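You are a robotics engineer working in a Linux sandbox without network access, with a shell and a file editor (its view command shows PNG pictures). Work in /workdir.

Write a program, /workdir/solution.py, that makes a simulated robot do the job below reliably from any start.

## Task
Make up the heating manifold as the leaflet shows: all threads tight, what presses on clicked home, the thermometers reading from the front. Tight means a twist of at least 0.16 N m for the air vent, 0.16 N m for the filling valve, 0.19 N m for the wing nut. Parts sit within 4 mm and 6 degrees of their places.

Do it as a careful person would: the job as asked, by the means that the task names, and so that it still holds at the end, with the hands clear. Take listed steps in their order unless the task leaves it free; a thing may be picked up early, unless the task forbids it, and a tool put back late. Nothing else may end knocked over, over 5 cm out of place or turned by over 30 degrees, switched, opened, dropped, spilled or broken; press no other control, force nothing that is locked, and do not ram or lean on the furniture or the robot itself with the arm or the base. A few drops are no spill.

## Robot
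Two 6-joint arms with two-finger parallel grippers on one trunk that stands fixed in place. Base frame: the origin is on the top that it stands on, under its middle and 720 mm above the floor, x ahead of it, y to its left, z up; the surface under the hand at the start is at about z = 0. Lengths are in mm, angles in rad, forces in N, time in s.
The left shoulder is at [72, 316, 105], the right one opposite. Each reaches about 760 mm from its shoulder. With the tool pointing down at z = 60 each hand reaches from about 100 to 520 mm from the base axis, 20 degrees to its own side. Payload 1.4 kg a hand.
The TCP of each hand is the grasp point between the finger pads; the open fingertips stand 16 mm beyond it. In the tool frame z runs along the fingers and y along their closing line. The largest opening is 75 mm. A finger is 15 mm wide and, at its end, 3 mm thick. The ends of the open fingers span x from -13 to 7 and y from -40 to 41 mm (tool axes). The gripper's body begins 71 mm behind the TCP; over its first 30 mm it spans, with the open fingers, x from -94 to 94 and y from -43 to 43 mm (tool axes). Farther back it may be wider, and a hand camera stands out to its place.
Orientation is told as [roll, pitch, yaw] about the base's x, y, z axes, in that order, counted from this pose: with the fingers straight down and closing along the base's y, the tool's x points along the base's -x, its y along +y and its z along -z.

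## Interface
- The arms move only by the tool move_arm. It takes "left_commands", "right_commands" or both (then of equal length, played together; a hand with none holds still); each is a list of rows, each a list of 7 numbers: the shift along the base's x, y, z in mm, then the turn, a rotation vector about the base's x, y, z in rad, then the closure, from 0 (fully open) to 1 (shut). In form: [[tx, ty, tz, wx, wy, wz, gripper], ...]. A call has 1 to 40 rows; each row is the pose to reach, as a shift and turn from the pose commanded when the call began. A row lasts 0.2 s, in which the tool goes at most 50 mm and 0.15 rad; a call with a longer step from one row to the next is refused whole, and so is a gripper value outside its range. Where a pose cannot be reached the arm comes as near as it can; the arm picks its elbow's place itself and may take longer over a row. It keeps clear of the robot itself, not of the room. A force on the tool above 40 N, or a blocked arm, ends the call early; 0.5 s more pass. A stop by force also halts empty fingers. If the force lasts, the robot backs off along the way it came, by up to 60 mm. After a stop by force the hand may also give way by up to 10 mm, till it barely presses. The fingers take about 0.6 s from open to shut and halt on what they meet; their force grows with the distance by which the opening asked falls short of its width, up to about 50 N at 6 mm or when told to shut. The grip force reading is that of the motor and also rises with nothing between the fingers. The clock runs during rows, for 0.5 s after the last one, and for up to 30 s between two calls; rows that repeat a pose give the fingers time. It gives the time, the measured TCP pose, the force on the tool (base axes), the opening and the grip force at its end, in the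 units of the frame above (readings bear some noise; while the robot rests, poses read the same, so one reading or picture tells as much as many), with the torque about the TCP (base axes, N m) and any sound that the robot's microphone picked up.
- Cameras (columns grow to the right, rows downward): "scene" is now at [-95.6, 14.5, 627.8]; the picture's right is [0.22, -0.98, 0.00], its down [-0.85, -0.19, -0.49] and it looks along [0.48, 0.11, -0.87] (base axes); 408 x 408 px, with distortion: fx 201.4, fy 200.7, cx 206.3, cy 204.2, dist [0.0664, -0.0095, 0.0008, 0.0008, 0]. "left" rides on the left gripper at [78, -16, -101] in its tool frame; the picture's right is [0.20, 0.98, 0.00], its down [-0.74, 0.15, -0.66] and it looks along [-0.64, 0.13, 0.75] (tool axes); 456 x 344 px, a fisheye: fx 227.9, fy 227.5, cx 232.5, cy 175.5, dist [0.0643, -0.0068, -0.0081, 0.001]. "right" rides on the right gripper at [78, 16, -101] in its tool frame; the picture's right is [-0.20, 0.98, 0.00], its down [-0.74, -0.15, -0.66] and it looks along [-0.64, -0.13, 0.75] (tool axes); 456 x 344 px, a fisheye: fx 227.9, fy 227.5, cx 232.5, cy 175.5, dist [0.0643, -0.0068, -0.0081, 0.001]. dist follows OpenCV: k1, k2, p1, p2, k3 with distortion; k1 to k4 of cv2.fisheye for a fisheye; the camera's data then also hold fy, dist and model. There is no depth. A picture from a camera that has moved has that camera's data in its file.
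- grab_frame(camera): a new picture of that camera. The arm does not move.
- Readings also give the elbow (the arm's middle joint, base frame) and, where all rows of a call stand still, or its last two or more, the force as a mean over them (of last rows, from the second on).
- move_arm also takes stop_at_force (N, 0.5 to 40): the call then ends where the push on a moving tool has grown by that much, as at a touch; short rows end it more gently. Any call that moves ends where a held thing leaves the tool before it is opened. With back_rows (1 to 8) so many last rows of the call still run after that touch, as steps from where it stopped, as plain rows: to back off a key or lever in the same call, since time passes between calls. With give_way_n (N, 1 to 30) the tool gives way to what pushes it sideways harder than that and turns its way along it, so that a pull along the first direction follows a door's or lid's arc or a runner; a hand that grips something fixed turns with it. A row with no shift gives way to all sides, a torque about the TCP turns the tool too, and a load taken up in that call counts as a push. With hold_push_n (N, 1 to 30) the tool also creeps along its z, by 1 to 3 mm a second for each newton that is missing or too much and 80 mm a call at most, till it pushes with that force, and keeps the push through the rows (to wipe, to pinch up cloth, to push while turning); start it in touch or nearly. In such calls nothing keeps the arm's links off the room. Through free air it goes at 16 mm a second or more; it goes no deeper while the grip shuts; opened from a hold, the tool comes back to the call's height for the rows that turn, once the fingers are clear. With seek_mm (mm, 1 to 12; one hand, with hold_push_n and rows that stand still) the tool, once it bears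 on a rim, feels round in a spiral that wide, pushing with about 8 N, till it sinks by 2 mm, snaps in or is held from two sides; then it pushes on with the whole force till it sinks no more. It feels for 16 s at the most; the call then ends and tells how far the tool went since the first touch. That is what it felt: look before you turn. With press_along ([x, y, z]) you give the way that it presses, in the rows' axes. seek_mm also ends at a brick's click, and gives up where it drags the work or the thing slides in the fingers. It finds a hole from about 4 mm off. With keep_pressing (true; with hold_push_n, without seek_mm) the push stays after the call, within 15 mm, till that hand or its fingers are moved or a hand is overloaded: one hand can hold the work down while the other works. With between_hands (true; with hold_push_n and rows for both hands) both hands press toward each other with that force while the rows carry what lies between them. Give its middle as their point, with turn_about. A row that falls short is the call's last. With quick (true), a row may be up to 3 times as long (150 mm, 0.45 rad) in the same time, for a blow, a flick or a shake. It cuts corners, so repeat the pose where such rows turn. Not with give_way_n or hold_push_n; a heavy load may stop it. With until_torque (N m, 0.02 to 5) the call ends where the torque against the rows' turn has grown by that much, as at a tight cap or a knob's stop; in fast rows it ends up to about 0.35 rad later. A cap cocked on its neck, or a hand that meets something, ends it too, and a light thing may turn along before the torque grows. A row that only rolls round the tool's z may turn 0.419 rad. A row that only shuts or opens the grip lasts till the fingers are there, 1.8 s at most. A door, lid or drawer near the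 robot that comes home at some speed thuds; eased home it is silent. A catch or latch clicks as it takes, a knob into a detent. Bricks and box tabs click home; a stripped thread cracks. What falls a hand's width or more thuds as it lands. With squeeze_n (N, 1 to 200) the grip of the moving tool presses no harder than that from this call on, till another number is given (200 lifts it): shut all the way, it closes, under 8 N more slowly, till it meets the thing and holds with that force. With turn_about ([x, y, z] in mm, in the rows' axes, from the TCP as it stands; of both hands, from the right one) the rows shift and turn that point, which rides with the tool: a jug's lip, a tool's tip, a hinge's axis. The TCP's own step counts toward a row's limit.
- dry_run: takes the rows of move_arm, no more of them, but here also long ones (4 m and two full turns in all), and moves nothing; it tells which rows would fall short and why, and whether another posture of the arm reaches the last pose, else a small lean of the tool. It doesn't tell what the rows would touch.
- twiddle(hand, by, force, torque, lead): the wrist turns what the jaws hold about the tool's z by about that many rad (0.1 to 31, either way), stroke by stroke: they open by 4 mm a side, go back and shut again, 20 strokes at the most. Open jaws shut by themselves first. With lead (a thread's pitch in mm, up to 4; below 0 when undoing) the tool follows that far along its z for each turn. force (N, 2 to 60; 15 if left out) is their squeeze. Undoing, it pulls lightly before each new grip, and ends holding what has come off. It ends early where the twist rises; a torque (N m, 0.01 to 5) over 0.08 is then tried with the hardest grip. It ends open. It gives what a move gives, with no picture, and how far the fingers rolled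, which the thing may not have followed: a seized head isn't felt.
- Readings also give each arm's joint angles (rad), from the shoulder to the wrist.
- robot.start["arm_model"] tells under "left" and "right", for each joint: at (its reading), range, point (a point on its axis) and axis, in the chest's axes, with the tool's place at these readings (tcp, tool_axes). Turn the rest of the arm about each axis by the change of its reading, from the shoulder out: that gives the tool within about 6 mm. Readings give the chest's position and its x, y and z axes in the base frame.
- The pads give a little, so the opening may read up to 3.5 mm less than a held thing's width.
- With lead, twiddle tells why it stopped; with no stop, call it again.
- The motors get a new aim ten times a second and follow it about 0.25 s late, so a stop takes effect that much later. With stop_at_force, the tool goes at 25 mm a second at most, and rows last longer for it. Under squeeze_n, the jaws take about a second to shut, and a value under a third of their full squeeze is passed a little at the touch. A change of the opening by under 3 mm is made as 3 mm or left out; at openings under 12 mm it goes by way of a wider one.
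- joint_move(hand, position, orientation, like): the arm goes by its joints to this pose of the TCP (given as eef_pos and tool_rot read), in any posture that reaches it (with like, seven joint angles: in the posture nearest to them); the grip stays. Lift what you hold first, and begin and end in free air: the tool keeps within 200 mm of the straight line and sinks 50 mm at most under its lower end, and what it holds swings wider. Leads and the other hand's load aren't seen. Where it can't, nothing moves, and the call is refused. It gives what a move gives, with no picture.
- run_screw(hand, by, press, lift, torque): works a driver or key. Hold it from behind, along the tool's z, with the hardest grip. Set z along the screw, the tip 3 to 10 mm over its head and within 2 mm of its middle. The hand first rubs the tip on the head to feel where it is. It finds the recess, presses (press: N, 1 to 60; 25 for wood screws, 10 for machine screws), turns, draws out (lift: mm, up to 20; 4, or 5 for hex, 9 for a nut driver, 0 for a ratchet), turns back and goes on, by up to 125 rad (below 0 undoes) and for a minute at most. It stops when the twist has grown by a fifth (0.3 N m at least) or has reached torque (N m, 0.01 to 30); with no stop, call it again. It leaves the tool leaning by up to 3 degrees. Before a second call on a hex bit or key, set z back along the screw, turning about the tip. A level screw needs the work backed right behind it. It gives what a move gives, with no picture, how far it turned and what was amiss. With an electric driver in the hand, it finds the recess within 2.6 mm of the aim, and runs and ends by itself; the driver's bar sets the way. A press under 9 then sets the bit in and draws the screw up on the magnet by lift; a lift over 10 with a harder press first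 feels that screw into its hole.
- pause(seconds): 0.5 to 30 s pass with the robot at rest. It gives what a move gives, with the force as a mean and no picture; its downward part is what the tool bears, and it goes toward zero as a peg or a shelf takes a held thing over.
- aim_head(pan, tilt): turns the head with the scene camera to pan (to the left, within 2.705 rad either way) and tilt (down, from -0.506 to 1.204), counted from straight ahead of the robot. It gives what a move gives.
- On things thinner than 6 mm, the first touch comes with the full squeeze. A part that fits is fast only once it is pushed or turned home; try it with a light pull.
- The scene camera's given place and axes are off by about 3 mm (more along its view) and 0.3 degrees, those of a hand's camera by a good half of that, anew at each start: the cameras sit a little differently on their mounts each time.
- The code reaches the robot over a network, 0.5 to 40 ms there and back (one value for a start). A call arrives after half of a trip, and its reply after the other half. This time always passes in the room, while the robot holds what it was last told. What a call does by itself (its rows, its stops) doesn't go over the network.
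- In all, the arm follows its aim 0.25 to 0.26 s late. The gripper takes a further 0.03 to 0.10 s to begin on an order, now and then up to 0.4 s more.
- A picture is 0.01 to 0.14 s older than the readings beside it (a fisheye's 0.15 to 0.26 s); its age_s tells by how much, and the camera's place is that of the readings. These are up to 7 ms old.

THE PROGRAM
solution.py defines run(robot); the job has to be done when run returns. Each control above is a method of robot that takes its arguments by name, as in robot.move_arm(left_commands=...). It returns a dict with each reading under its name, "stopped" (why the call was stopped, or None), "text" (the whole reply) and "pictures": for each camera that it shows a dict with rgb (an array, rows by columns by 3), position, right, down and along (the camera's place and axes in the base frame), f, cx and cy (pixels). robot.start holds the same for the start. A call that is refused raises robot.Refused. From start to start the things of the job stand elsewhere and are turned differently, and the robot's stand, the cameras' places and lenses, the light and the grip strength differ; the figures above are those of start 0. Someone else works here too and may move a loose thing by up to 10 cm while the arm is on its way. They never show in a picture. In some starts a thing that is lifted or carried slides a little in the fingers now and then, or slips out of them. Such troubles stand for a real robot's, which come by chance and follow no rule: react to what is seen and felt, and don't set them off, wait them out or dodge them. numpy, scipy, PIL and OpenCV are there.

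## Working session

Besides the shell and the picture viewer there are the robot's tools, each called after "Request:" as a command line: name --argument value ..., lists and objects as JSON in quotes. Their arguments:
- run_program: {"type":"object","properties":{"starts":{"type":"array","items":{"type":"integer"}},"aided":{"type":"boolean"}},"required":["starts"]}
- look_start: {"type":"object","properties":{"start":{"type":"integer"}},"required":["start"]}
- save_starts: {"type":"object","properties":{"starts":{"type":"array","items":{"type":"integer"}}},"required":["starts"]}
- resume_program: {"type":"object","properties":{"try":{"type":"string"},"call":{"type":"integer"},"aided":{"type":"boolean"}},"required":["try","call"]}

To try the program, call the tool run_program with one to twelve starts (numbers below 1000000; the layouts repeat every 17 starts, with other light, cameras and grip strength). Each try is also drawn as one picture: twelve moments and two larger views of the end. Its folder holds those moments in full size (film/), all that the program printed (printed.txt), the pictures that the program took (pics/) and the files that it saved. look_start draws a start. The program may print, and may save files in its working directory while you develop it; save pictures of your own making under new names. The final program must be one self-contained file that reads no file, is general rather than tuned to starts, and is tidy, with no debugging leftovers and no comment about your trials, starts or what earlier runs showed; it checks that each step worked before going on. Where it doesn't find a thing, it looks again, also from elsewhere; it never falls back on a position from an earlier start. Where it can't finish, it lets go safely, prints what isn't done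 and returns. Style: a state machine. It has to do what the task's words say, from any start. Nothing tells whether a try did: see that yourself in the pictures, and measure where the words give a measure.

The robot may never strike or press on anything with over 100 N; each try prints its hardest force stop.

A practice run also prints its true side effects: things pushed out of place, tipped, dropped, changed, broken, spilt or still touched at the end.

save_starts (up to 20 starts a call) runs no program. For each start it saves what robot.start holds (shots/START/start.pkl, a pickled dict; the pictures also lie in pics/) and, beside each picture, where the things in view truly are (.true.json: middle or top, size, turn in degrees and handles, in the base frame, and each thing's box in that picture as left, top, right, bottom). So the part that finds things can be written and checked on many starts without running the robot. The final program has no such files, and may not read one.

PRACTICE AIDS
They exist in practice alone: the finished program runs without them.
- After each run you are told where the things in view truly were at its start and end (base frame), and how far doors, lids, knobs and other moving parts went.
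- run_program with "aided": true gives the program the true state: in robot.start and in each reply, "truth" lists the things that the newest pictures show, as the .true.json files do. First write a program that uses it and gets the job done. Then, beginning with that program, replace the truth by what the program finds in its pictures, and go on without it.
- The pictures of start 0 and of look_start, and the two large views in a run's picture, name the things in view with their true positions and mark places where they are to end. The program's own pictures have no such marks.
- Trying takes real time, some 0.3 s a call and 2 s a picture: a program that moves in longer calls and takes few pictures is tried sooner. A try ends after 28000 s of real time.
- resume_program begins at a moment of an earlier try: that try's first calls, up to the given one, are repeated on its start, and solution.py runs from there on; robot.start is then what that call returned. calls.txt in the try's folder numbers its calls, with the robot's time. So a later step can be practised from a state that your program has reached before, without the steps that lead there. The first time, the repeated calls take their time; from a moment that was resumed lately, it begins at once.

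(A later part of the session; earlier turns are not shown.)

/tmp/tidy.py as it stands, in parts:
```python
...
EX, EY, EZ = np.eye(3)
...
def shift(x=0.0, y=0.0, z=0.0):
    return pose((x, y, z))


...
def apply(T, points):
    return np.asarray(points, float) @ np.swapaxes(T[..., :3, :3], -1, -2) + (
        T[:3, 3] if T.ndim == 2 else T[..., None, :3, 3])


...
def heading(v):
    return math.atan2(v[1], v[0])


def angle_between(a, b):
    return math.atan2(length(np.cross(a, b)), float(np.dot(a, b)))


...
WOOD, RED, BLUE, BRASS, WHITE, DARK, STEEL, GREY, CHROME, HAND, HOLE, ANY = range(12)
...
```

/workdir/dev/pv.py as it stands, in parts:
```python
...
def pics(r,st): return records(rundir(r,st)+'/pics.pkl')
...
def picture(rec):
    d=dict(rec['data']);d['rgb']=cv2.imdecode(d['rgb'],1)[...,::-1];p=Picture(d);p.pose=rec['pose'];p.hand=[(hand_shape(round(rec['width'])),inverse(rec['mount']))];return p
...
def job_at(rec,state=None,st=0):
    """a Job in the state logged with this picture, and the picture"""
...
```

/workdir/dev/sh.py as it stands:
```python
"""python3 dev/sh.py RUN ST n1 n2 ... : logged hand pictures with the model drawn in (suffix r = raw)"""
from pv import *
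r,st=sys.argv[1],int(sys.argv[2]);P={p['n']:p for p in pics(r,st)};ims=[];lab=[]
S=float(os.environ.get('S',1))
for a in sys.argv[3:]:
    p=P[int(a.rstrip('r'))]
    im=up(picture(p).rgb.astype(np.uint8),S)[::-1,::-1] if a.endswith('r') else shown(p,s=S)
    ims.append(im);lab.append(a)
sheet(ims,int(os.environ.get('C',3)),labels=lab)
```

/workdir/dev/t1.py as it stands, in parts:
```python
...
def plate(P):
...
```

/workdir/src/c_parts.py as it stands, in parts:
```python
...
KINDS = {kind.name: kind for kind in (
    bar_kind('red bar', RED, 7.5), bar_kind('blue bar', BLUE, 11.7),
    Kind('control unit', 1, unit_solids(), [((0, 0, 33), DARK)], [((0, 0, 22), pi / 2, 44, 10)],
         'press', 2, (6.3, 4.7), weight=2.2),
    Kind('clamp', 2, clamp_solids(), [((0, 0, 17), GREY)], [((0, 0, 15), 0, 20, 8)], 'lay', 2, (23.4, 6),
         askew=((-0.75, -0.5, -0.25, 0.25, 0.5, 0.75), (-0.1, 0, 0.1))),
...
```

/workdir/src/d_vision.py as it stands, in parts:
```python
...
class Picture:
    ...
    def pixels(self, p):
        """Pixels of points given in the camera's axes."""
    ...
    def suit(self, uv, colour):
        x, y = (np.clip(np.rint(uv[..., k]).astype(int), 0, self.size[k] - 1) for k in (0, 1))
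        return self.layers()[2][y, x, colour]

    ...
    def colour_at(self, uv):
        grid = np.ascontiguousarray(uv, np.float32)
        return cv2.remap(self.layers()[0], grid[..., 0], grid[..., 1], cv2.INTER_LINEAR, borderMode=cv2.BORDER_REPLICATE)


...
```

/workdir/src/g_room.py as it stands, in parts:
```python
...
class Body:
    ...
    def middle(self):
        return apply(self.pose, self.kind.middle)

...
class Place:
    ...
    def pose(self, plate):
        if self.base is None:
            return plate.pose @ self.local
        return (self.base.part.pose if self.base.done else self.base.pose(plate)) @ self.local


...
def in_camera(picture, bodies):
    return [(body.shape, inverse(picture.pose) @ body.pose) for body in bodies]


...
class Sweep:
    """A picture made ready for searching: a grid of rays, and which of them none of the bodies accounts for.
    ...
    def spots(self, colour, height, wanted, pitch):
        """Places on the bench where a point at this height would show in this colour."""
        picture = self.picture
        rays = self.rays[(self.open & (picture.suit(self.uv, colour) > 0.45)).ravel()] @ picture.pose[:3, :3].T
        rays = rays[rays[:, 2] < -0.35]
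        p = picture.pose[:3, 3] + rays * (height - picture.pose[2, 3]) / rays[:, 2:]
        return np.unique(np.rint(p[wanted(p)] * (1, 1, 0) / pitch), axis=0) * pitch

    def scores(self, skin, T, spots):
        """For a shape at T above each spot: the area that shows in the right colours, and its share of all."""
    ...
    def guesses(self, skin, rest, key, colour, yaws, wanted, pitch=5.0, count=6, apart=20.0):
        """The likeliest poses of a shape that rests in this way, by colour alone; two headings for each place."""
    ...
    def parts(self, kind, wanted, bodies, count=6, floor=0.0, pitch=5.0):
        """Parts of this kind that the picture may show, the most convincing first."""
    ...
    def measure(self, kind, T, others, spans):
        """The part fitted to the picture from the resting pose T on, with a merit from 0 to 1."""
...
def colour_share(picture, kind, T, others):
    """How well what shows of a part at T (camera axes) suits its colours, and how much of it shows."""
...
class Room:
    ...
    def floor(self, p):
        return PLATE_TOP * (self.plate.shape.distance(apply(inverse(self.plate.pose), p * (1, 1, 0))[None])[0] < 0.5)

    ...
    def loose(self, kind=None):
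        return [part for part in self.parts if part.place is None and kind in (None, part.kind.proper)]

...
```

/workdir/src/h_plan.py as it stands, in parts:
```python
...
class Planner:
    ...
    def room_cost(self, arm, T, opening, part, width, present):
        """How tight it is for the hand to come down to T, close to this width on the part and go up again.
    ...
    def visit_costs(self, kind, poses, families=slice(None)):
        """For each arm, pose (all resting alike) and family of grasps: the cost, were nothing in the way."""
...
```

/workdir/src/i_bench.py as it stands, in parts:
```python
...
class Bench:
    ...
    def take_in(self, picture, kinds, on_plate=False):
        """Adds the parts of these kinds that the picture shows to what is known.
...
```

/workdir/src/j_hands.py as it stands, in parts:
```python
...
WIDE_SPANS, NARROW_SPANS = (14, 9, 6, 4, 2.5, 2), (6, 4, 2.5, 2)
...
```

View /workdir/v/a.png

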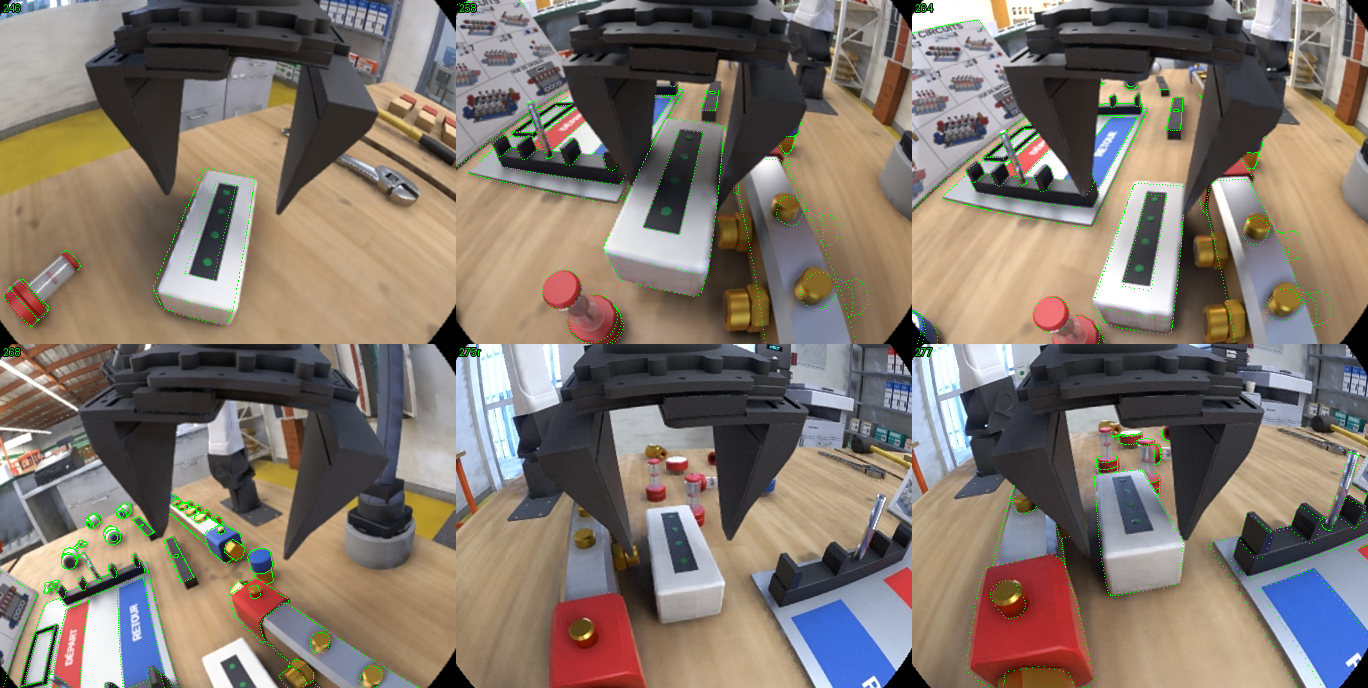

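View /workdir/v/b.png

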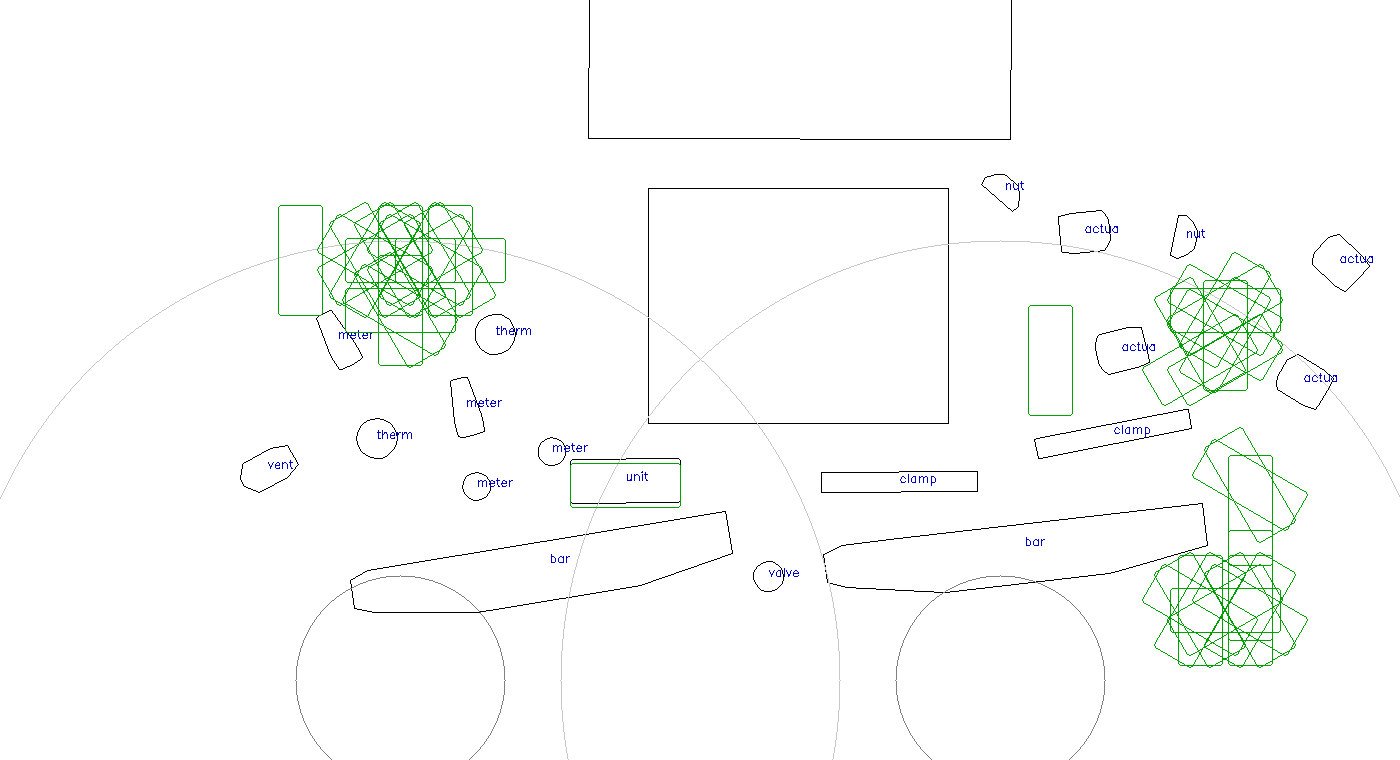

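```bash
cd /workdir; grep -H 'NO PLAN.*array' runs/02[012]_*/log.txt | sed 's/runs.//; s/.log.txt//' | cut -c1-170; echo; grep -H -E 'remeasure (red|blue) bar.* -?3\.[01][0-9]*\]' runs/02[012]_*/log.txt | sed 's/runs.//; s/.log.txt//' | cut -c1-170; cd dev; cat > t144.py <<'EOF'
from pv import *
P={p['n']:p for p in pics(22,77)}
b,arm,pic=job_at(P[275],st=77)
part=b.room.loose(KINDS['control unit'])[0];print(part.kind.name,part.middle)
bodies=b.room.bodies(part);others=pic.hand+in_camera(pic,bodies)
sw=Sweep(pic,bodies);K=KINDS['control unit']
print(sw.spots(DARK,33,lambda p:np.linalg.norm((p-part.middle)[:,:2],axis=1)<35,3).shape)
for form in (K,part.kind):
    f=sw.measure(form,part.pose,others,WIDE_SPANS);print(form.name,f.merit,f.fit.support,f.fit.count,colour_share(pic,form,f.fit.pose,others))
uv=pic.pixels(apply(f.fit.pose,np.array([(0,y,33.) for y in (-30,-10,10,30)])));print(pic.colour_at(uv),pic.suit(uv,DARK),pic.suit(uv,WHITE))
EOF
python3 t144.py; sed -n 1,95p ../src/d_vision.py
```

```text
020_start52:2530 1588 NO PLAN actuator 4 [array([250.893, -73.558,  21.27 ])]
020_start52:2554 1592 NO PLAN actuator 4 [array([252.606, -72.536,  20.268])]
020_start52:2578 1596 NO PLAN actuator 4 [array([252.35 , -70.812,  20.268])]
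020_start52:2599 1600 NO PLAN actuator 4 [array([253.539, -71.027,  20.268])]
020_start52:2620 1604 NO PLAN actuator 4 [array([253.216, -70.962,  20.268])]
020_start52:2640 1608 NO PLAN actuator 4 [array([253.349, -71.69 ,  20.268])]
020_start52:2660 1612 NO PLAN actuator 4 [array([253.426, -70.644,  20.268])]
020_start52:2681 1616 NO PLAN actuator 4 [array([254.576, -71.603,  20.268])]
020_start52:2703 1620 NO PLAN actuator 4 [array([251.055, -71.904,  20.268])]
020_start52:2724 1624 NO PLAN actuator 4 [array([252.604, -71.048,  20.268])]
020_start52:2746 1628 NO PLAN actuator 4 [array([252.724, -70.946,  20.268])]
020_start52:2768 1632 NO PLAN actuator 4 [array([253.392, -71.464,  20.268])]
020_start52:2790 1636 NO PLAN actuator 4 [array([254.608, -71.424,  20.268])]
020_start52:2811 1640 NO PLAN actuator 4 [array([254.401, -71.035,  20.268])]
020_start52:2833 1644 NO PLAN actuator 4 [array([251.32 , -71.279,  20.268])]
020_start52:2855 1648 NO PLAN actuator 4 [array([252.749, -73.993,  20.268])]
020_start52:2877 1652 NO PLAN actuator 4 [array([251.061, -75.357,  20.268])]
020_start52:2899 1656 NO PLAN actuator 4 [array([252.147, -71.75 ,  20.268])]
020_start52:2921 1660 NO PLAN actuator 4 [array([252.737, -70.726,  20.268])]
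020_start52:2942 1664 NO PLAN actuator 4 [array([253.187, -70.498,  20.268])]
020_start52:3400 1923 NO PLAN air vent [array([598.052, 285.95 ,  16.753])]
020_start53:3094 2055 NO PLAN air vent [array([559.246, 369.422,  16.243])]
020_start53:3126 2069 NO PLAN air vent [array([559.849, 366.138,  16.753])]
020_start53:3143 2073 NO PLAN air vent [array([559.724, 367.328,  16.753])]
020_start53:3173 2089 NO PLAN air vent [array([559.539, 366.733,  16.753])]
020_start53:3190 2093 NO PLAN air vent [array([558.09 , 367.257,  16.753])]
020_start53:3214 2105 NO PLAN air vent [array([557.952, 366.593,  16.753])]
020_start53:3237 2113 NO PLAN air vent [array([560.349, 367.458,  16.753])]
020_start53:3253 2117 NO PLAN air vent [array([560.301, 368.65 ,  16.753])]
020_start53:3280 2133 NO PLAN air vent [array([559.798, 364.734,  16.753])]
020_start53:3296 2137 NO PLAN air vent [array([559.746, 363.607,  16.753])]
020_start53:3311 2141 NO PLAN air vent [array([560.196, 364.297,  16.753])]
020_start53:3332 2149 NO PLAN air vent [array([557.334, 364.416,  16.753])]
020_start53:3349 2153 NO PLAN air vent [array([557.505, 365.702,  16.753])]
020_start53:3376 2166 NO PLAN air vent [array([560.339, 366.774,  16.753])]
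020_start53:3400 2175 NO PLAN air vent [array([558.39 , 366.389,  16.753])]
020_start53:3416 2179 NO PLAN air vent [array([560.448, 367.281,  16.753])]
020_start53:3434 2183 NO PLAN air vent [array([559.386, 366.086,  16.753])]
020_start53:3456 2191 NO PLAN air vent [array([556.875, 366.059,  16.753])]
020_start53:3471 2195 NO PLAN air vent [array([557.401, 364.897,  16.753])]
020_start53:3487 2199 NO PLAN air vent [array([559.818, 366.667,  16.753])]
020_start56:2604 1567 NO PLAN actuator 4 [array([ 473.258, -366.407,   22.597])]
020_start56:2630 1573 NO PLAN actuator 4 [array([ 471.233, -365.077,   20.268])]
020_start56:2647 1577 NO PLAN actuator 4 [array([ 472.187, -366.366,   20.268])]
020_start56:2672 1585 NO PLAN actuator 4 [array([ 472.461, -365.308,   20.268])]
020_start56:2690 1589 NO PLAN actuator 4 [array([ 471.984, -363.853,   20.268])]
020_start56:2708 1593 NO PLAN actuator 4 [array([ 471.461, -365.942,   20.268])]
020_start56:2733 1601 NO PLAN actuator 4 [array([ 470.366, -366.2  ,   20.268])]
020_start56:2757 1609 NO PLAN actuator 4 [array([ 473.015, -365.6  ,   20.268])]
020_start56:2776 1613 NO PLAN actuator 4 [array([ 472.349, -365.047,   20.268])]
020_start56:2793 1617 NO PLAN actuator 4 [array([ 471.802, -364.34 ,   20.268])]
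020_start56:2826 1637 NO PLAN actuator 4 [array([ 472.895, -363.377,   20.268])]
020_start56:2845 1641 NO PLAN actuator 4 [array([ 471.383, -366.497,   20.268])]
020_start56:2862 1645 NO PLAN actuator 4 [array([ 473.163, -365.923,   20.268])]
020_start56:2880 1649 NO PLAN actuator 4 [array([ 471.235, -364.99 ,   20.268])]
020_start56:2896 1653 NO PLAN actuator 4 [array([ 472.845, -365.861,   20.268])]
020_start56:2914 1657 NO PLAN actuator 4 [array([ 471.534, -365.089,   20.268])]
020_start56:2938 1665 NO PLAN actuator 4 [array([ 472.278, -365.429,   20.268])]
020_start56:2955 1669 NO PLAN actuator 4 [array([ 472.55 , -364.234,   20.268])]
020_start56:2978 1677 NO PLAN actuator 4 [array([ 472.589, -365.148,   20.268])]
020_start56:3006 1686 NO PLAN actuator 4 [array([ 470.327, -367.344,   20.268])]
020_start57:2986 1791 NO PLAN actuator 4 [array([ 450.015, -314.584,   19.822])]
020_start57:3011 1799 NO PLAN actuator 4 [array([ 449.109, -312.983,   20.268])]
020_start57:3029 1803 NO PLAN actuator 4 [array([ 449.207, -312.57 ,   20.268])]
020_start57:3045 1807 NO PLAN actuator 4 [array([ 448.113, -312.061,   20.268])]
020_start57:3060 1811 NO PLAN actuator 4 [array([ 448.075, -311.604,   20.268])]
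020_start57:3076 1815 NO PLAN actuator 4 [array([ 447.678, -311.99 ,   20.268])]
020_start57:3092 1819 NO PLAN actuator 4 [array([ 448.879, -313.416,   20.268])]
020_start57:3109 1823 NO PLAN actuator 4 [array([ 449.713, -312.877,   20.268])]
020_start57:3125 1827 NO PLAN actuator 4 [array([ 450.01 , -312.703,   20.268])]
020_start57:3141 1831 NO PLAN actuator 4 [array([ 450.709, -312.376,   20.268])]
020_start57:3159 1835 NO PLAN actuator 4 [array([ 449.205, -312.632,   20.268])]
020_start57:3174 1839 NO PLAN actuator 4 [array([ 448.808, -311.664,   20.268])]
020_start57:3191 1843 NO PLAN actuator 4 [array([ 449.057, -312.587,   20.268])]
020_start57:3207 1847 NO PLAN actuator 4 [array([ 448.511, -312.411,   20.268])]
020_start57:3223 1851 NO PLAN actuator 4 [array([ 448.999, -313.476,   20.268])]
020_start57:3240 1855 NO PLAN actuator 4 [array([ 448.903, -312.017,   20.268])]
020_start57:3255 1859 NO PLAN actuator 4 [array([ 448.864, -312.929,   20.268])]
020_start57:3271 1863 NO PLAN actuator 4 [array([ 448.756, -312.191,   20.268])]
020_start57:3286 1867 NO PLAN actuator 4 [array([ 449.212, -313.031,   20.268])]
020_start57:3302 1871 NO PLAN actuator 4 [array([ 448.687, -313.483,   20.268])]
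020_start61: 739 394 NO PLAN left clamp [array([ 698.483, -387.545,    8.525])]
020_start62:3002 1916 NO PLAN actuator 4 [array([ 138.434, -218.77 ,   21.305])]
020_start62:3045 1947 NO PLAN actuator 4 [array([ 134.999, -217.927,   20.268])]
020_start62:3074 1974 NO PLAN actuator 4 [array([ 137.675, -218.421,   20.268])]
020_start62:3103 2008 NO PLAN actuator 4 [array([ 135.468, -217.198,   20.268])]
020_start62:3144 2035 NO PLAN actuator 4 [array([ 138.197, -218.59 ,   20.268])]
020_start62:3171 2069 NO PLAN actuator 4 [array([ 137.21 , -218.346,   20.268])]
020_start62:3216 2107 NO PLAN actuator 4 [array([ 138.24 , -218.021,   20.268])]
020_start62:3251 2138 NO PLAN actuator 4 [array([ 137.541, -217.67 ,   20.268])]
020_start62:3280 2165 NO PLAN actuator 4 [array([ 135.461, -216.999,   20.268])]
020_start62:3309 2192 NO PLAN actuator 4 [array([ 135.608, -218.555,   20.268])]
020_start62:3338 2226 NO PLAN actuator 4 [array([ 135.222, -217.008,   20.268])]
020_start65:2653 1619 NO PLAN actuator 4 [array([ 213.239, -130.454,   21.472])]
020_start65:2673 1623 NO PLAN actuator 4 [array([ 212.413, -126.081,   20.268])]
020_start65:2690 1627 NO PLAN actuator 4 [array([ 212.538, -126.95 ,   20.268])]
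020_start65:2707 1631 NO PLAN actuator 4 [array([ 212.1  , -126.569,   20.268])]
020_start65:2724 1635 NO PLAN actuator 4 [array([ 212.405, -127.03 ,   20.268])]
020_start65:2744 1639 NO PLAN actuator 4 [array([ 212.356, -125.9  ,   20.268])]
020_start65:2762 1643 NO PLAN actuator 4 [array([ 211.486, -126.446,   20.268])]
020_start65:2785 1651 NO PLAN actuator 4 [array([ 213.508, -127.493,   20.268])]
020_start65:2804 1655 NO PLAN actuator 4 [array([ 213.104, -126.624,   20.268])]
020_start65:2822 1659 NO PLAN actuator 4 [array([ 212.392, -127.909,   20.268])]
020_start65:2840 1663 NO PLAN actuator 4 [array([ 211.912, -127.824,   20.268])]
020_start65:2858 1667 NO PLAN actuator 4 [array([ 211.021, -127.794,   20.268])]
020_start65:2876 1671 NO PLAN actuator 4 [array([ 213.167, -126.518,   20.268])]
020_start65:2893 1675 NO PLAN actuator 4 [array([ 212.722, -128.295,   20.268])]
020_start65:2910 1679 NO PLAN actuator 4 [array([ 212.442, -127.723,   20.268])]
020_start65:2929 1683 NO PLAN actuator 4 [array([ 212.456, -126.526,   20.268])]
020_start65:2946 1687 NO PLAN actuator 4 [array([ 213.638, -126.67 ,   20.268])]
020_start65:2964 1691 NO PLAN actuator 4 [array([ 211.904, -126.501,   20.268])]
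020_start65:2981 1695 NO PLAN actuator 4 [array([ 212.354, -126.941,   20.268])]
020_start65:2998 1699 NO PLAN actuator 4 [array([ 213.248, -127.237,   20.268])]
020_start66:2703 1610 NO PLAN actuator 3 [array([ 326.187, -420.12 ,   20.268])]
020_start66:2780 1652 NO PLAN actuator 3 [array([ 326.546, -418.6  ,   20.268])]
020_start66:2806 1664 NO PLAN actuator 3 [array([ 325.927, -419.855,   20.268])]
020_start66:2824 1668 NO PLAN actuator 3 [array([ 327.338, -418.298,   20.268])]
020_start66:2846 1676 NO PLAN actuator 3 [array([ 325.993, -419.96 ,   20.268])]
020_start66:2865 1680 NO PLAN actuator 3 [array([ 327.153, -418.845,   20.268])]
020_start66:2888 1688 NO PLAN actuator 3 [array([ 326.403, -418.418,   20.268])]
020_start66:2912 1696 NO PLAN actuator 3 [array([ 323.944, -417.581,   21.181])]
021_start56: 411 272 NO PLAN left clamp [array([ 434.214, -242.07 ,    8.525])]
021_start56: 500 343 NO PLAN left clamp [array([ 601.233, -213.336,    8.525]), array([ 625.397, -193.515,    8.525])]
021_start56: 603 440 NO PLAN left clamp [array([ 600.994, -215.471,    5.617])]
021_start57:1307 1512 NO PLAN left clamp [array([486.711, 386.229,   7.441])]
021_start57:1312 1516 NO PLAN left clamp [array([486.059, 385.877,   8.525])]
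021_start57:1317 1520 NO PLAN left clamp [array([485.659, 386.291,   8.525])]
021_start57:1323 1524 NO PLAN left clamp [array([486.413, 386.377,   8.525])]
021_start57:1328 1528 NO PLAN left clamp [array([485.745, 386.477,   8.525])]
021_start57:1341 1536 NO PLAN left clamp [array([488.934, 386.528,   8.525])]
021_start57:1346 1540 NO PLAN left clamp [array([488.513, 386.924,   8.525]), array([499.744, 372.225,   8.525])]
021_start57:1364 1549 NO PLAN left clamp [array([486.587, 385.26 ,   8.525]), array([503.953, 366.93 ,   8.525])]
021_start60: 576 428 NO PLAN left clamp [array([ 294.259, -408.486,    8.525])]
021_start60: 862 794 NO PLAN left clamp [array([ 375.954, -452.619,   10.   ])]
021_start60: 868 798 NO PLAN left clamp [array([ 397.732, -444.944,    8.525])]
021_start60: 879 806 NO PLAN left clamp [array([ 364.797, -438.825,    8.525])]
021_start60: 895 835 NO PLAN left clamp [array([ 396.833, -457.137,    9.766])]
021_start60: 902 839 NO PLAN left clamp [array([ 374.721, -450.921,   10.   ])]
021_start60: 908 843 NO PLAN left clamp [array([ 375.523, -452.215,   10.   ])]
021_start62: 948 885 NO PLAN red thermometer [array([454.069, -50.153,  24.1  ])]
021_start62:1116 1007 NO PLAN red thermometer [array([454.013, -50.371,  24.1  ])]
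021_start62:1356 1243 NO PLAN left clamp [array([ 402.594, -606.229,    8.525])]
021_start65: 399 371 NO PLAN left clamp [array([ 667.951, -344.475,    8.525]), array([ 684.171, -331.799,    8.525])]
021_start65: 967 1003 NO PLAN red thermometer [array([ 477.208, -426.911,   13.05 ])]
021_start65: 973 1007 NO PLAN red thermometer [array([ 474.823, -427.909,   13.05 ])]
021_start65: 976 1011 NO PLAN red thermometer [array([ 475.017, -429.094,   13.05 ])]
021_start65: 979 1015 NO PLAN red thermometer [array([ 474.698, -428.871,   13.05 ])]
021_start65: 990 1023 NO PLAN red thermometer [array([ 474.067, -426.298,   13.05 ])]
021_start65: 994 1027 NO PLAN red thermometer [array([ 476.27 , -428.035,   13.05 ])]
021_start65: 996 1031 NO PLAN red thermometer [array([ 476.383, -427.87 ,   13.05 ])]
021_start65:1003 1035 NO PLAN red thermometer [array([ 475.395, -429.118,   13.05 ])]
021_start65:1006 1039 NO PLAN red thermometer [array([ 474.488, -429.207,   13.05 ])]
022_start68:2028 1369 NO PLAN flow meter 4 [array([299.091, -26.283,  12.139])]
022_start68:2042 1375 NO PLAN flow meter 4 [array([289.519, -25.843,  12.139])]
022_start68:2048 1379 NO PLAN flow meter 4 [array([296.37 ,   7.383,  12.139])]
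022_start68:2059 1385 NO PLAN flow meter 4 [array([293.92 , -30.865,  12.139])]
022_start68:2071 1391 NO PLAN flow meter 4 [array([292.788, -28.557,  12.139])]
022_start68:2092 1406 NO PLAN flow meter 4 [array([294.279, -30.182,  12.139])]
022_start68:2107 1416 NO PLAN flow meter 4 [array([296.548, -25.271,  12.139])]
022_start68:2113 1420 NO PLAN flow meter 4 [array([291.97 , -25.889,  12.139])]
022_start68:2119 1424 NO PLAN flow meter 4 [array([290.453, -26.453,  12.139])]
022_start68:2129 1432 NO PLAN flow meter 4 [array([290.564,   8.999,  12.139])]
022_start68:2140 1438 NO PLAN flow meter 4 [array([309.01 ,  -9.085,  16.139])]
022_start68:2154 1444 NO PLAN flow meter 4 [array([291.593, -27.37 ,  12.139])]
022_start68:2159 1448 NO PLAN flow meter 4 [array([292.823, -26.842,  12.139])]
022_start68:2340 1590 NO PLAN flow meter 4 [array([294.77 , -28.139,  11.854])]
022_start68:2403 1637 NO PLAN flow meter 4 [array([291.93 , -26.366,  12.139])]
022_start68:2552 1759 NO PLAN flow meter 4 [array([294.679, -28.048,  12.425])]
022_start77: 465 264 NO PLAN control unit [array([259.233,  74.37 ,  17.818])]
022_start79:1397 914 NO PLAN left wing nut [array([ 695.409, -530.05 ,    9.045])]
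022_start79:2712 3191 NO PLAN actuator 4 [array([ 135.695, -213.107,   19.937])]

020_start56: 467 290    remeasure red bar q 0.661 first 0.661 hidden True n 116 moved [0.1 -0.7 -1.1|0.003 0.001 3.137]
020_start56: 591 371    remeasure red bar q 0.594 first 0.594 hidden False n 250 moved [-2.4 -0.1 1.8|-0.003 -0.001 -3.138]
020_start60: 784 525    remeasure red bar q 0.713 first 0.713 hidden False n 291 moved [-1.4 1.4 -1.3|0.076 -0.006 -3.138]
021_start65: 878 862    remeasure red bar q 0.711 first 0.711 hidden False n 188 moved [-0.8 2.8 0.9|0.016 0.020 -3.137]
021_start65: 912 942    remeasure red bar q 0.552 first 0.552 hidden False n 241 moved [-3.3 -1.2 0.3|0.039 0.034 -3.133]
022_start77: 432 242    remeasure red bar q 0.734 first 0.734 hidden True n 92.2 moved [-0.8 0.0 -0.3|0.001 0.001 3.140]
022_start77: 465 264    remeasure red bar q 0.521 first 0.521 hidden True n 139 moved [0.4 -3.3 -0.0|-0.018 0.008 3.135]
control unit on its back [257.802  74.338  16.5  ]
(141, 3)
control unit 0.8824073369379828 0.979517475237956 226.43524742832423 (np.float64(0.9860558280658783), np.float64(1.0))
control unit on its back 0.873838502327621 0.9765726523821261 124.14564877748329 (np.float64(0.9534845711027323), np.float64(1.0))
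[[[46.367 77.73  70.605]]

 [[40.354 69.709 69.678]]

 [[47.834 77.393 79.521]]

 [[53.066 75.312 84.848]]] [1.    0.506 0.675 0.787] [0.4   0.202 0.291 0.388]
# --------------------------------------------------------------------------------------------- vision

GRAIN_FLOOR = 12.0


class Picture:
    """One camera picture with its lens model and, per pixel, how well it suits each colour."""

    def __init__(self, data):
        self.rgb = np.ascontiguousarray(data['rgb'])
        self.fisheye = data.get('model') == 'fisheye'
        self.focal = np.array([data['f'], data.get('fy', data['f'])])
        self.middle = np.array([data['cx'], data['cy']])
        self.dist = np.r_[np.asarray(data.get('dist', []), float), np.zeros(5)]
        u, _, vt = np.linalg.svd(np.array([data['right'], data['down'], data['along']], float).T)
        self.pose = pose(data['position'], u @ vt)
        self.size = np.array(self.rgb.shape[1::-1])
        self.hand, self.arm, self.q, self.opening = [], None, None, None

    def update(self):
        """For a hand's camera: takes its true pose, and that of the hand before it, from what is known of the arm."""
        self.pose = self.arm.tool(self.q) @ self.arm.mount
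        self.hand = [(hand_shape(round(self.opening)), inverse(self.arm.mount))]

    @functools.lru_cache(2)
    def layers(self):
        """The picture in floats, its grain and its colours. These are bulky, so only the latest ones are kept."""
        rgb = self.rgb.astype(np.float32)
        grain = self._grain(rgb)
        return rgb, grain, self._colours(rgb, grain)

    @staticmethod
    def _grain(rgb):
        """Per pixel, the sharpness of an edge there (0 to 1) and twice the angle of its normal, as a complex number."""
        light = np.sqrt(rgb + 8)
        slope = cv2.Sobel(light, -1, 1, 0) + 1j * cv2.Sobel(light, -1, 0, 1)
        square = (slope ** 2).sum(2)
        real, imaginary, size = (cv2.GaussianBlur(v, (0, 0), 0.7) for v in (square.real, square.imag, (abs(slope) ** 2).sum(2)))
        return (real + 1j * imaginary) / (size + GRAIN_FLOOR)

    @staticmethod
    def _colours(rgb, grain):
        r, g, b = np.log(cv2.GaussianBlur(rgb, (0, 0), 0.6) + 8).transpose(2, 0, 1)
        u, v, light = r - g, b - g, (r + g + b) / 3
        wood = (u > 0.07) & (u < 0.32) & (v < -0.06) & (v > -0.36) & (light > 4.4) & (r < 5.55)
        usual = np.median(np.c_[u[wood], v[wood], light[wood]], 0) if wood.sum() > 1500 else (0.17, -0.17, 5.0)
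        clipped, yellow = ramp(r, 5.53, 5.56), ramp(v / usual[1], 0.2, 0.5)
        u, v, level = u - usual[0] + 0.17, v - usual[1] - 0.17, usual[2]
        red = ramp(u + 0.35 * np.minimum(v, 0), 0.25, 0.45)
        blue = ramp(v - u, 0.35, 0.6)
        brass = ramp(-v, 0.33, 0.52) * (1 - red)
        plain = np.clip(1 - red - blue - brass, 0, 1)
        warm, dim = np.maximum(ramp(u - v, 0.14, 0.27), clipped * yellow), ramp(level - light, 0.35, 0.7)
        neutral = plain * (1 - warm)
        busy = ramp(cv2.GaussianBlur(abs(grain), (0, 0), 1.5), 0.25, 0.55)
        brass = np.maximum(brass, 0.6 * clipped * plain * cv2.dilate(np.float32(brass), np.ones((9, 9))))
        suits = np.zeros(rgb.shape[:2] + (ANY + 1,), np.float32)
        for colour, value in ((WOOD, plain * warm), (RED, red), (BLUE, blue), (BRASS, brass), (STEEL, neutral),
                              (GREY, neutral), (WHITE, neutral * (1 - 0.6 * dim)), (HAND, plain * dim), (HOLE, 0.7),
                              (DARK, neutral * ramp(level - light, 0.1, 0.45)), (CHROME, np.maximum(neutral, 0.55 * plain * busy))):
            suits[..., colour] = value
        return suits

    def pixels(self, p):
        """Pixels of points given in the camera's axes."""
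        d, x, y, z = self.dist, p[..., 0], p[..., 1], p[..., 2]
        if self.fisheye:
            r = np.hypot(x, y) + 1e-9
            a = np.minimum(np.arctan2(r, z), 1.5)
            s = a * a
            k = a * (1 + s * (d[0] + s * (d[1] + s * (d[2] + s * d[3])))) / r
            x, y = x * k, y * k
        else:
            z = np.maximum(z, 0.45 * np.hypot(x, y))
            x, y = x / z, y / z
            s = x * x + y * y
            k = 1 + s * (d[0] + s * (d[1] + s * d[4]))
            x, y = (x * k + 2 * d[2] * x * y + d[3] * (s + 2 * x * x), y * k + d[2] * (s + 2 * y * y) + 2 * d[3] * x * y)
        return np.stack([x, y], -1) * self.focal + self.middle

    def rays(self, uv):
        """Unit rays, in the camera's axes, through the given pixels."""
        goal = (np.asarray(uv, float) - self.middle) / self.focal
        guess = goal.copy()
        for _ in range(6):
            if self.fisheye:
                a = np.linalg.norm(guess, axis=-1, keepdims=True) + 1e-9
                ray = np.concatenate([guess * np.sin(a) / a, np.cos(a)], -1)
            else:
                ray = unit(np.concatenate([guess, np.ones_like(guess[..., :1])], -1))
            guess += 0.87 * (goal - (self.pixels(ray) - self.middle) / self.focal)
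        return ray

    def inside(self, uv, rim=3):
        ok = np.all((uv > rim) & (uv < self.size - 1 - rim), -1)
```

```bash
cd /workdir/dev; cat >> t144.py <<'EOF'
w=lambda p:np.linalg.norm((p-part.middle)[:,:2],axis=1)<35
print('floor',b.room.floor(part.middle))
for form in K.forms:
    print(form.name,[(f.middle.round(),round(f.merit,2),round(f.fit.count)) for f in sw.parts(form,w,bodies,3,0,2.7)])
yaws=np.arange(0,pi,12/110)
print(len(sw.guesses(K.skin,np.eye(4),(0,0,33),DARK,yaws,w,2.7,3)))
T=part.pose;spot=T[None,:3,3]*(1,1,0)
print(sw.scores(K.skin,shift(*-spot[0])@T,spot), sw.scores(part.kind.skin,shift(*-spot[0])@T,spot))
print([(n,T[:3,3].round()) for n,T,m,pl,h in P[275]['state']['parts'] if 'unit' in n])
print([(n,T[:3,3].round()) for n,T,m,pl,h in P[268]['state']['parts'] if 'unit' in n])
EOF
python3 t144.py | tail -9
```

```text
floor 0.0
control unit []
control unit on its back []
control unit on its side []
control unit on end []
5
(array([1061.247]), array([0.649])) (array([1397.935]), array([0.628]))
[('control unit on its back', array([258.,  74.,   0.]))]
[]
```

```bash
cd /workdir/dev; cat >> t144.py <<'EOF'
print('----')
for G in sw.guesses(K.skin,np.eye(4),(0,0,33),DARK,yaws,w,2.7,3):
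    spot=G[None,:3,3]*(1,1,0);f=sw.measure(K,G,others,(7,4,2.5,2))
    print(G[:3,3].round(1),round(heading(G[:3,0]),2),sw.scores(K.skin,shift(*-spot[0])@G,spot),f.middle.round(1),round(f.merit,2),round(f.fit.support,2),round(f.fit.count))
print(part.pose[:3,3],heading(part.pose[:3,0]))
f=sw.measure(K,part.pose,others,WIDE_SPANS);print(f.pose[:3,3],heading(f.pose[:3,0]))
print(len(sw.spots(DARK,33,w,2.7)))
EOF
python3 t144.py | sed -n '/----/,$p'
```

```text
----
[259.2  83.7   0. ] 0.33 (array([2654.24]), array([0.539])) [260.6  79.6  17. ] 0.02 0.15 32
[234.9  51.3   0. ] 2.29 (array([2025.524]), array([0.36])) [236.5  48.7  16.5] 0.0 0.07 12
[232.2  67.5   0. ] 0.98 (array([1248.196]), array([0.223])) [231.2  66.3  16.6] 0.01 0.13 21
[229.5  72.9   0. ] 2.18 (array([1738.564]), array([0.306])) [230.9  73.7  16.6] 0.01 0.13 19
[232.2  83.7   0. ] 0.98 (array([1493.351]), array([0.268])) [229.9  81.9  16.9] 0.0 0.11 16
[257.802  74.338   0.   ] 0.01056795741880125
[259.515  76.896   1.867] -0.0016401816716378307
148
```

```bash
cd /workdir/dev; awk '$2>=1300' ../runs/022_start68/log.txt | grep -v -E 'STATE|NO PLAN|scrub|dial' | cut -c1-190 | head -42; python3 - <<'EOF'
from pv import *
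print([p['n'] for p in pics(22,68) if 1330<p['n']<1640])
EOF
```

```text
1919 1301    manifold sup 0.868 n 907 off [-2.3 0.1 -0.3|0.001 -0.001 -0.010]
1919 1301    base sup 0.865 n 207 off [-0.157 -0.076 0.014 0.001 0.007 0.001]
1919 1301    seated flow meter sup 0.987 n 43.8 off [-0.1 -0.9 -1.2|-0.006 -0.002 0.002]
1919 1301 DONE flow meter 1
1919 1301 checkpoint 1301
1919 1301 PLAN flow meter 2 [373 433 26.9] merit 0.947 left cost 0.20356299 final True tilt 0.137
1930 1305    remeasure red thermometer q 1 first 1 hidden True n 29 moved [-0.6 -0.7 0.6|0.001 -0.002 -0.021]
1930 1305    remeasure blue thermometer q 0.816 first 0.816 hidden False n 64.7 moved [-0.5 1.8 -0.8|-0.001 0.000 0.053]
1930 1305    remeasure filling valve q 0.686 first 0.686 hidden False n 42.7 moved [-0.9 0.0 -1.4|0.000 0.001 0.033]
1930 1305    remeasure flow meter q 0.96 first 0.96 hidden False n 54.7 moved [0.2 1.2 -0.5|0.006 -0.005 0.027]
1930 1305    remeasure flow meter q 0.926 first 0.926 hidden False n 56.5 moved [0.1 1.2 -0.8|0.000 0.006 -0.098]
1932 1307    remeasure flow meter q 0.897 first 0.897 hidden False n 65.5 moved [0.6 -0.3 0.6|0.007 -0.003 -0.021]
1938 1310   grip flow meter above 1.07 off [0.2 -1.1 1.0|-0.008 0.015 0.009] width 26.8 of 28 loose False F 0.12
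1940 1312    hold flow meter sup 1 first 1 n 43.4 moved [0.5 0.0 -0.3|-0.005 -0.003 0.000] w 26.8
1946 1316    hold flow meter sup 0.908 first 0.908 n 34.9 moved [-0.026 -0.058 -0.129 0.001 -0.004 -0] w 26.8
1946 1316    manifold sup 0.861 n 656 off [-1.5 3.7 0.0|0.004 -0.001 -0.000]
1946 1316    base sup 0.783 n 116 off [-0.6 -0.5 -0.2|0.002 0.005 0.003]
1946 1316    SEEN [-1.7 -1.9 25.4|-0.039 -0.042 0.002] h 26.5 view -1.33
1949 1318    hold flow meter sup 0.96 first 0.96 n 36.5 moved [0.03 0.001 -0.006 -0 -0.001 0] w 26.8
1949 1318    manifold sup 0.856 n 662 off [-0.6 2.6 -0.6|0.000 -0.001 -0.001]
1949 1318    base sup 0.852 n 126 off [-0.4 -0.4 -0.1|0.001 0.004 0.003]
1949 1318    SEEN [-0.8 -1.3 22.0|-0.032 -0.038 -0.034] h 22.9 view -1.38
1958 1323   steered [0.0 0.4 -0.0|0.013 0.017 0.054] from [1.7 -0.0 -0.0|0.016 0.011 0.033] spot [-0 -0] drift [-0.8 0]
1962 1325   lowered [0.3 -1.9 0.2|-0.006 -0.006 -0.055] F 2.15
1962 1326    hold flow meter sup 0.836 first 0.836 n 24.9 moved [-0.3 0.0 0.2|-0.001 -0.005 0.000] w 26.8
1962 1326    manifold sup 0.85 n 550 off [-0.7 2.1 -0.2|-0.001 -0.003 -0.003]
1962 1326    base sup 0.893 n 122 off [-0.2 -0.4 0.1|0.001 0.007 0.000]
1962 1326    SEEN [-0.2 -0.8 -0.1|-0.011 -0.005 -0.051] h 0.485 view -1.45
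1964 1327      press 8 F 5.76 z 57.3 
1965 1328      press 11 F 11.2 z 56.8 
1966 1329      press 14 F 13.2 z 56.1 
1968 1330      press 17 F 17.9 z 55.3 
1969 1331      press 20 F 19.7 z 54.2 
1970 1332     ! move_arm heard: snap
1970 1332      press 23 F 21.6 z 52.7 snap
1972 1334    hold flow meter sup 1 first 1 n 25.8 moved [-0.2 0.2 -0.2|0.002 -0.006 -0.000] w 26.8
1972 1334    manifold sup 0.85 n 553 off [-0.8 2.5 -0.3|0.002 -0.004 -0.004]
1972 1334    base sup 0.875 n 123 off [-0.1 -0.5 0.0|0.000 0.004 0.000]
1972 1334    SEEN [0.3 -0.8 -1.0|-0.017 -0.001 -0.051] h -0.353 view -1.45
1976 1337    manifold sup 0.886 n 750 off [-0.1 2.6 -0.2|0.002 -0.003 -0.003]
1976 1337    base sup 0.872 n 141 off [0.1 -0.6 -0.2|0.001 0.000 0.001]
1976 1337    seated flow meter sup 0.947 n 42.2 off [0.4 -1.2 -1.2|-0.013 -0.005 -0.003]
[1334, 1337, 1341, 1343, 1348, 1352, 1354, 1359, 1366, 1369, 1375, 1379, 1385, 1391, 1395, 1399, 1406, 1412, 1416, 1420, 1424, 1428, 1432, 1438, 1444, 1448, 1452, 1466, 1473, 1477, 1484, 1488, 1495, 1499, 1503, 1507, 1511, 1515, 1519, 1523, 1529, 1533, 1537, 1541, 1545, 1550, 1554, 1558, 1564, 1568, 1575, 1579, 1590, 1597, 1601, 1607, 1611, 1617, 1621, 1625, 1629, 1633, 1637]
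```

```bash
cd /workdir/dev; awk '$2>=1338 && $2<1800' ../runs/022_start68/log.txt | grep -E 'PLAN|TROUBLE|LOST|DONE|!' | cut -c1-170 | head -40; C=3 S=1 python3 sh.py 22 68 1354 1359 1366 1369 1375 1590
```

```text
2022 1364     ! move_arm heard: snap
2028 1369 DONE flow meter 3
2028 1369 NO PLAN flow meter 4 [array([299.091, -26.283,  12.139])]
2042 1375 NO PLAN flow meter 4 [array([289.519, -25.843,  12.139])]
2048 1379 NO PLAN flow meter 4 [array([296.37 ,   7.383,  12.139])]
2059 1385 NO PLAN flow meter 4 [array([293.92 , -30.865,  12.139])]
2071 1391 NO PLAN flow meter 4 [array([292.788, -28.557,  12.139])]
2092 1406 NO PLAN flow meter 4 [array([294.279, -30.182,  12.139])]
2107 1416 NO PLAN flow meter 4 [array([296.548, -25.271,  12.139])]
2113 1420 NO PLAN flow meter 4 [array([291.97 , -25.889,  12.139])]
2119 1424 NO PLAN flow meter 4 [array([290.453, -26.453,  12.139])]
2129 1432 NO PLAN flow meter 4 [array([290.564,   8.999,  12.139])]
2140 1438 NO PLAN flow meter 4 [array([309.01 ,  -9.085,  16.139])]
2154 1444 NO PLAN flow meter 4 [array([291.593, -27.37 ,  12.139])]
2159 1448 NO PLAN flow meter 4 [array([292.823, -26.842,  12.139])]
2163 1459 PLAN flow meter 4 [306 -10.6 16.1] merit 0.334 left cost 21.048151 final False tilt 0.563
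2179 1466 TROUBLE the flow meter is not where it was
2179 1466 NO PLAN flow meter 4 []
2327 1585 PLAN flow meter 4 [275 -19.8 12.1] merit 0.406 left cost 22.285805 final False tilt 0
2340 1590 TROUBLE the flow meter lies otherwise than thought
2340 1590 NO PLAN flow meter 4 [array([294.77 , -28.139,  11.854])]
2403 1637 NO PLAN flow meter 4 [array([291.93 , -26.366,  12.139])]
2540 1754 PLAN flow meter 4 [275 -19.3 12.1] merit 0.393 left cost 22.287243 final False tilt 0
2552 1759 TROUBLE the flow meter lies otherwise than thought
2552 1759 NO PLAN flow meter 4 [array([294.679, -28.048,  12.425])]
```

View /workdir/v/a.png

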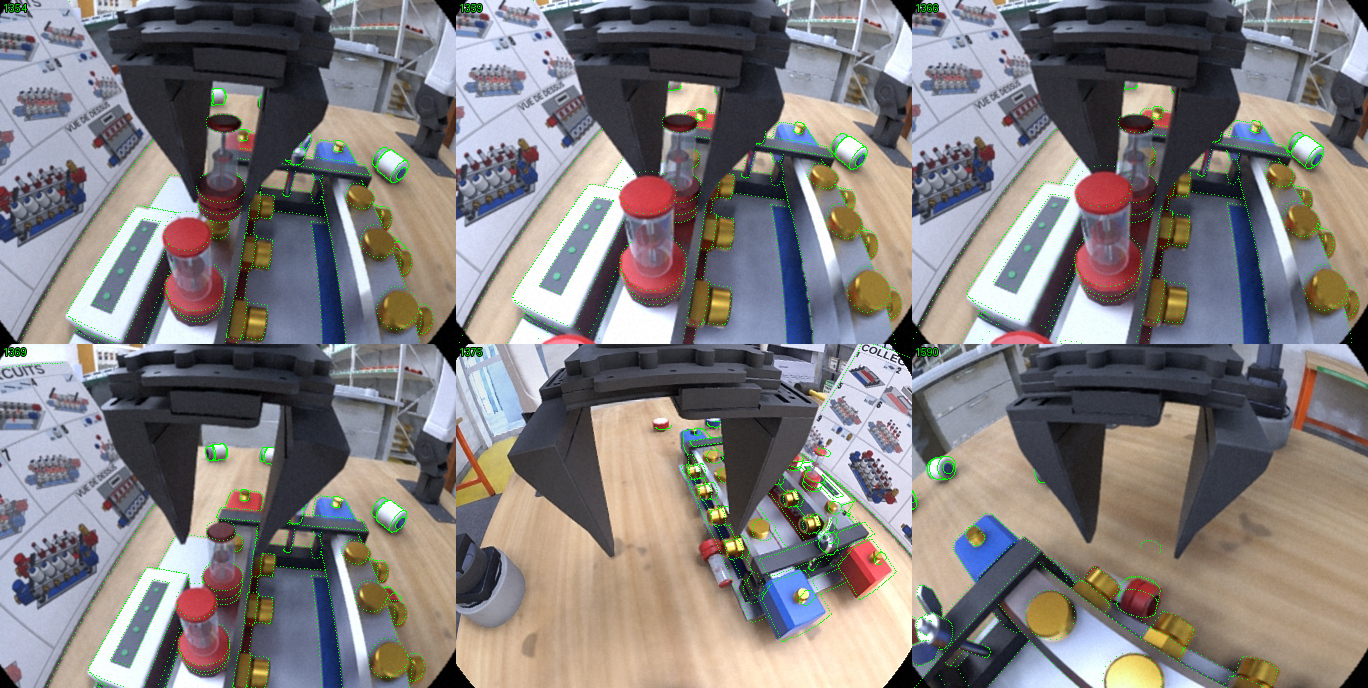

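```bash
cd /workdir/dev; grep -E 'PLAN flow|TROUBLE|LOST|DONE flow|set down flow|!' ../runs/022_start68/log.txt | awk '$2<1370' | cut -c1-190 | tail -22
```

```text
 374 197 TROUBLE the red thermometer lies otherwise than thought
 428 239   set down flow meter miss [-0.6 -0.4 -0.0|0.010 0.007 0.009] above 1.12 F 1.91 lean 0
 455 259   set down flow meter miss [3.2 0.7 -0.0|-0.000 -0.012 -0.009] above 0.424 F 0.24 lean 0
 487 281   set down flow meter miss [0.3 -0.6 -0.0|0.015 -0.010 0.006] above 0.883 F 1.34 lean 0
 538 314     ! move_arm heard: snap
1849 1249 PLAN flow meter 1 [204 53.3 26.5] merit 1 left cost 0.19878235 final True tilt 0.129
1868 1262     ! move_arm heard: thud / stopped in row 9 (left hand): the held thing left the tool; the commanded pose is now the measured one
1868 1262 TROUBLE the left arm was stopped (stopped in row 9 (left hand): the held thing left the tool; the commanded pose is now the measured one)
1872 1266    LOST flow meter [356 76.4 0] [('flow meter', array([205., 151.,  28.]), np.float64(0.96)), ('flow meter', array([326., 499.,  27.]), np.float64(0.97)), ('flow meter', array([373
1872 1269 PLAN flow meter 1 [205 151 27.9] merit 0.959 left cost 0.20669344 final True tilt 0.134
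1913 1296     ! move_arm heard: snap
1919 1301 DONE flow meter 1
1919 1301 PLAN flow meter 2 [373 433 26.9] merit 0.947 left cost 0.20356299 final True tilt 0.137
1970 1332     ! move_arm heard: snap
1976 1337 DONE flow meter 2
1976 1337 PLAN flow meter 3 [326 500 26.1] merit 0.968 left cost 0.5240921 final True tilt 0.266
2022 1364     ! move_arm heard: snap
2028 1369 DONE flow meter 3
2028 1369 NO PLAN flow meter 4 [array([299.091, -26.283,  12.139])]
```

```bash
cd /workdir/dev; cat > t145.py <<'EOF'
from pv import *
P={p['n']:p for p in pics(22,68)}
for n in (1379,1597,1763):
  if n not in P: continue
  b,arm,pic=job_at(P[n],st=68)
  L=P[max(k for k in P if k<n)]
  pic=picture(P[1375]);K=KINDS['flow meter']
  break
b,arm,pic=job_at(P[1375],st=68)
b.trail=np.array([294,-28,0.]);b.take_in(pic,[K])
print([(p.middle.round(1),round(p.merit,2),round(heading(p.pose[:3,2]),2)) for p in b.room.loose(K)], b.room.plate.pose[:3,3])
part=max(b.room.loose(K),key=lambda p:p.merit);kind=K
t0=time.time()
v=b.planner.visit_costs(kind,part.pose[None])
res=[]
for a,arm in enumerate(b.arms):
    for f in np.nonzero((v[a,0]<np.inf)&kind.loose[kind.first])[0]:
        g=kind.first[f];T=part.pose@kind.grasps[g];w=kind.widths[g]
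        c=b.planner.room_cost(arm,T,min(w+14,75),part,w,True)
        if c<np.inf: res.append((round(float(v[a,0,f]+c),1),round(float(v[a,0,f]),1),arm.hand,int(w),round(angle_between(T[:3,2],-EZ),2),round(heading(T[:3,1]),2)))
print(time.time()-t0,np.isfinite(v).sum(),len(res));[print(r) for r in sorted(res)[:12]]
start=np.where(kind.loose[kind.first],v[:,0].min(0),0);print(np.sort(start[kind.loose[kind.first]])[59], kind.loose.sum())
EOF
python3 t145.py; grep -n "LOWEST\b.*=\|HIGHEST.*=" ../src/e_kin.py
```

```text
5:LOWEST = np.array([-2.583, -1.535, 0.30, -1.535, 0.035, -2.059])
6:HIGHEST = np.array([3.019, 2.059, 3.054, 1.535, 3.106, 2.059])Traceback (most recent call last):
  File "/workdir/dev/t145.py", line 10, in <module>
    b.trail=np.array([294,-28,0.]);b.take_in(pic,[K])
                                   ~~~~~~~~~^^^^^^^^^
  File "/workdir/src/i_bench.py", line 193, in take_in
    picture.update()
    ~~~~~~~~~~~~~~^^
  File "/workdir/src/d_vision.py", line 23, in update
    self.hand = [(hand_shape(round(self.opening)), inverse(self.arm.mount))]
                             ~~~~~^^^^^^^^^^^^^^
TypeError: type NoneType doesn't define __round__ method
```

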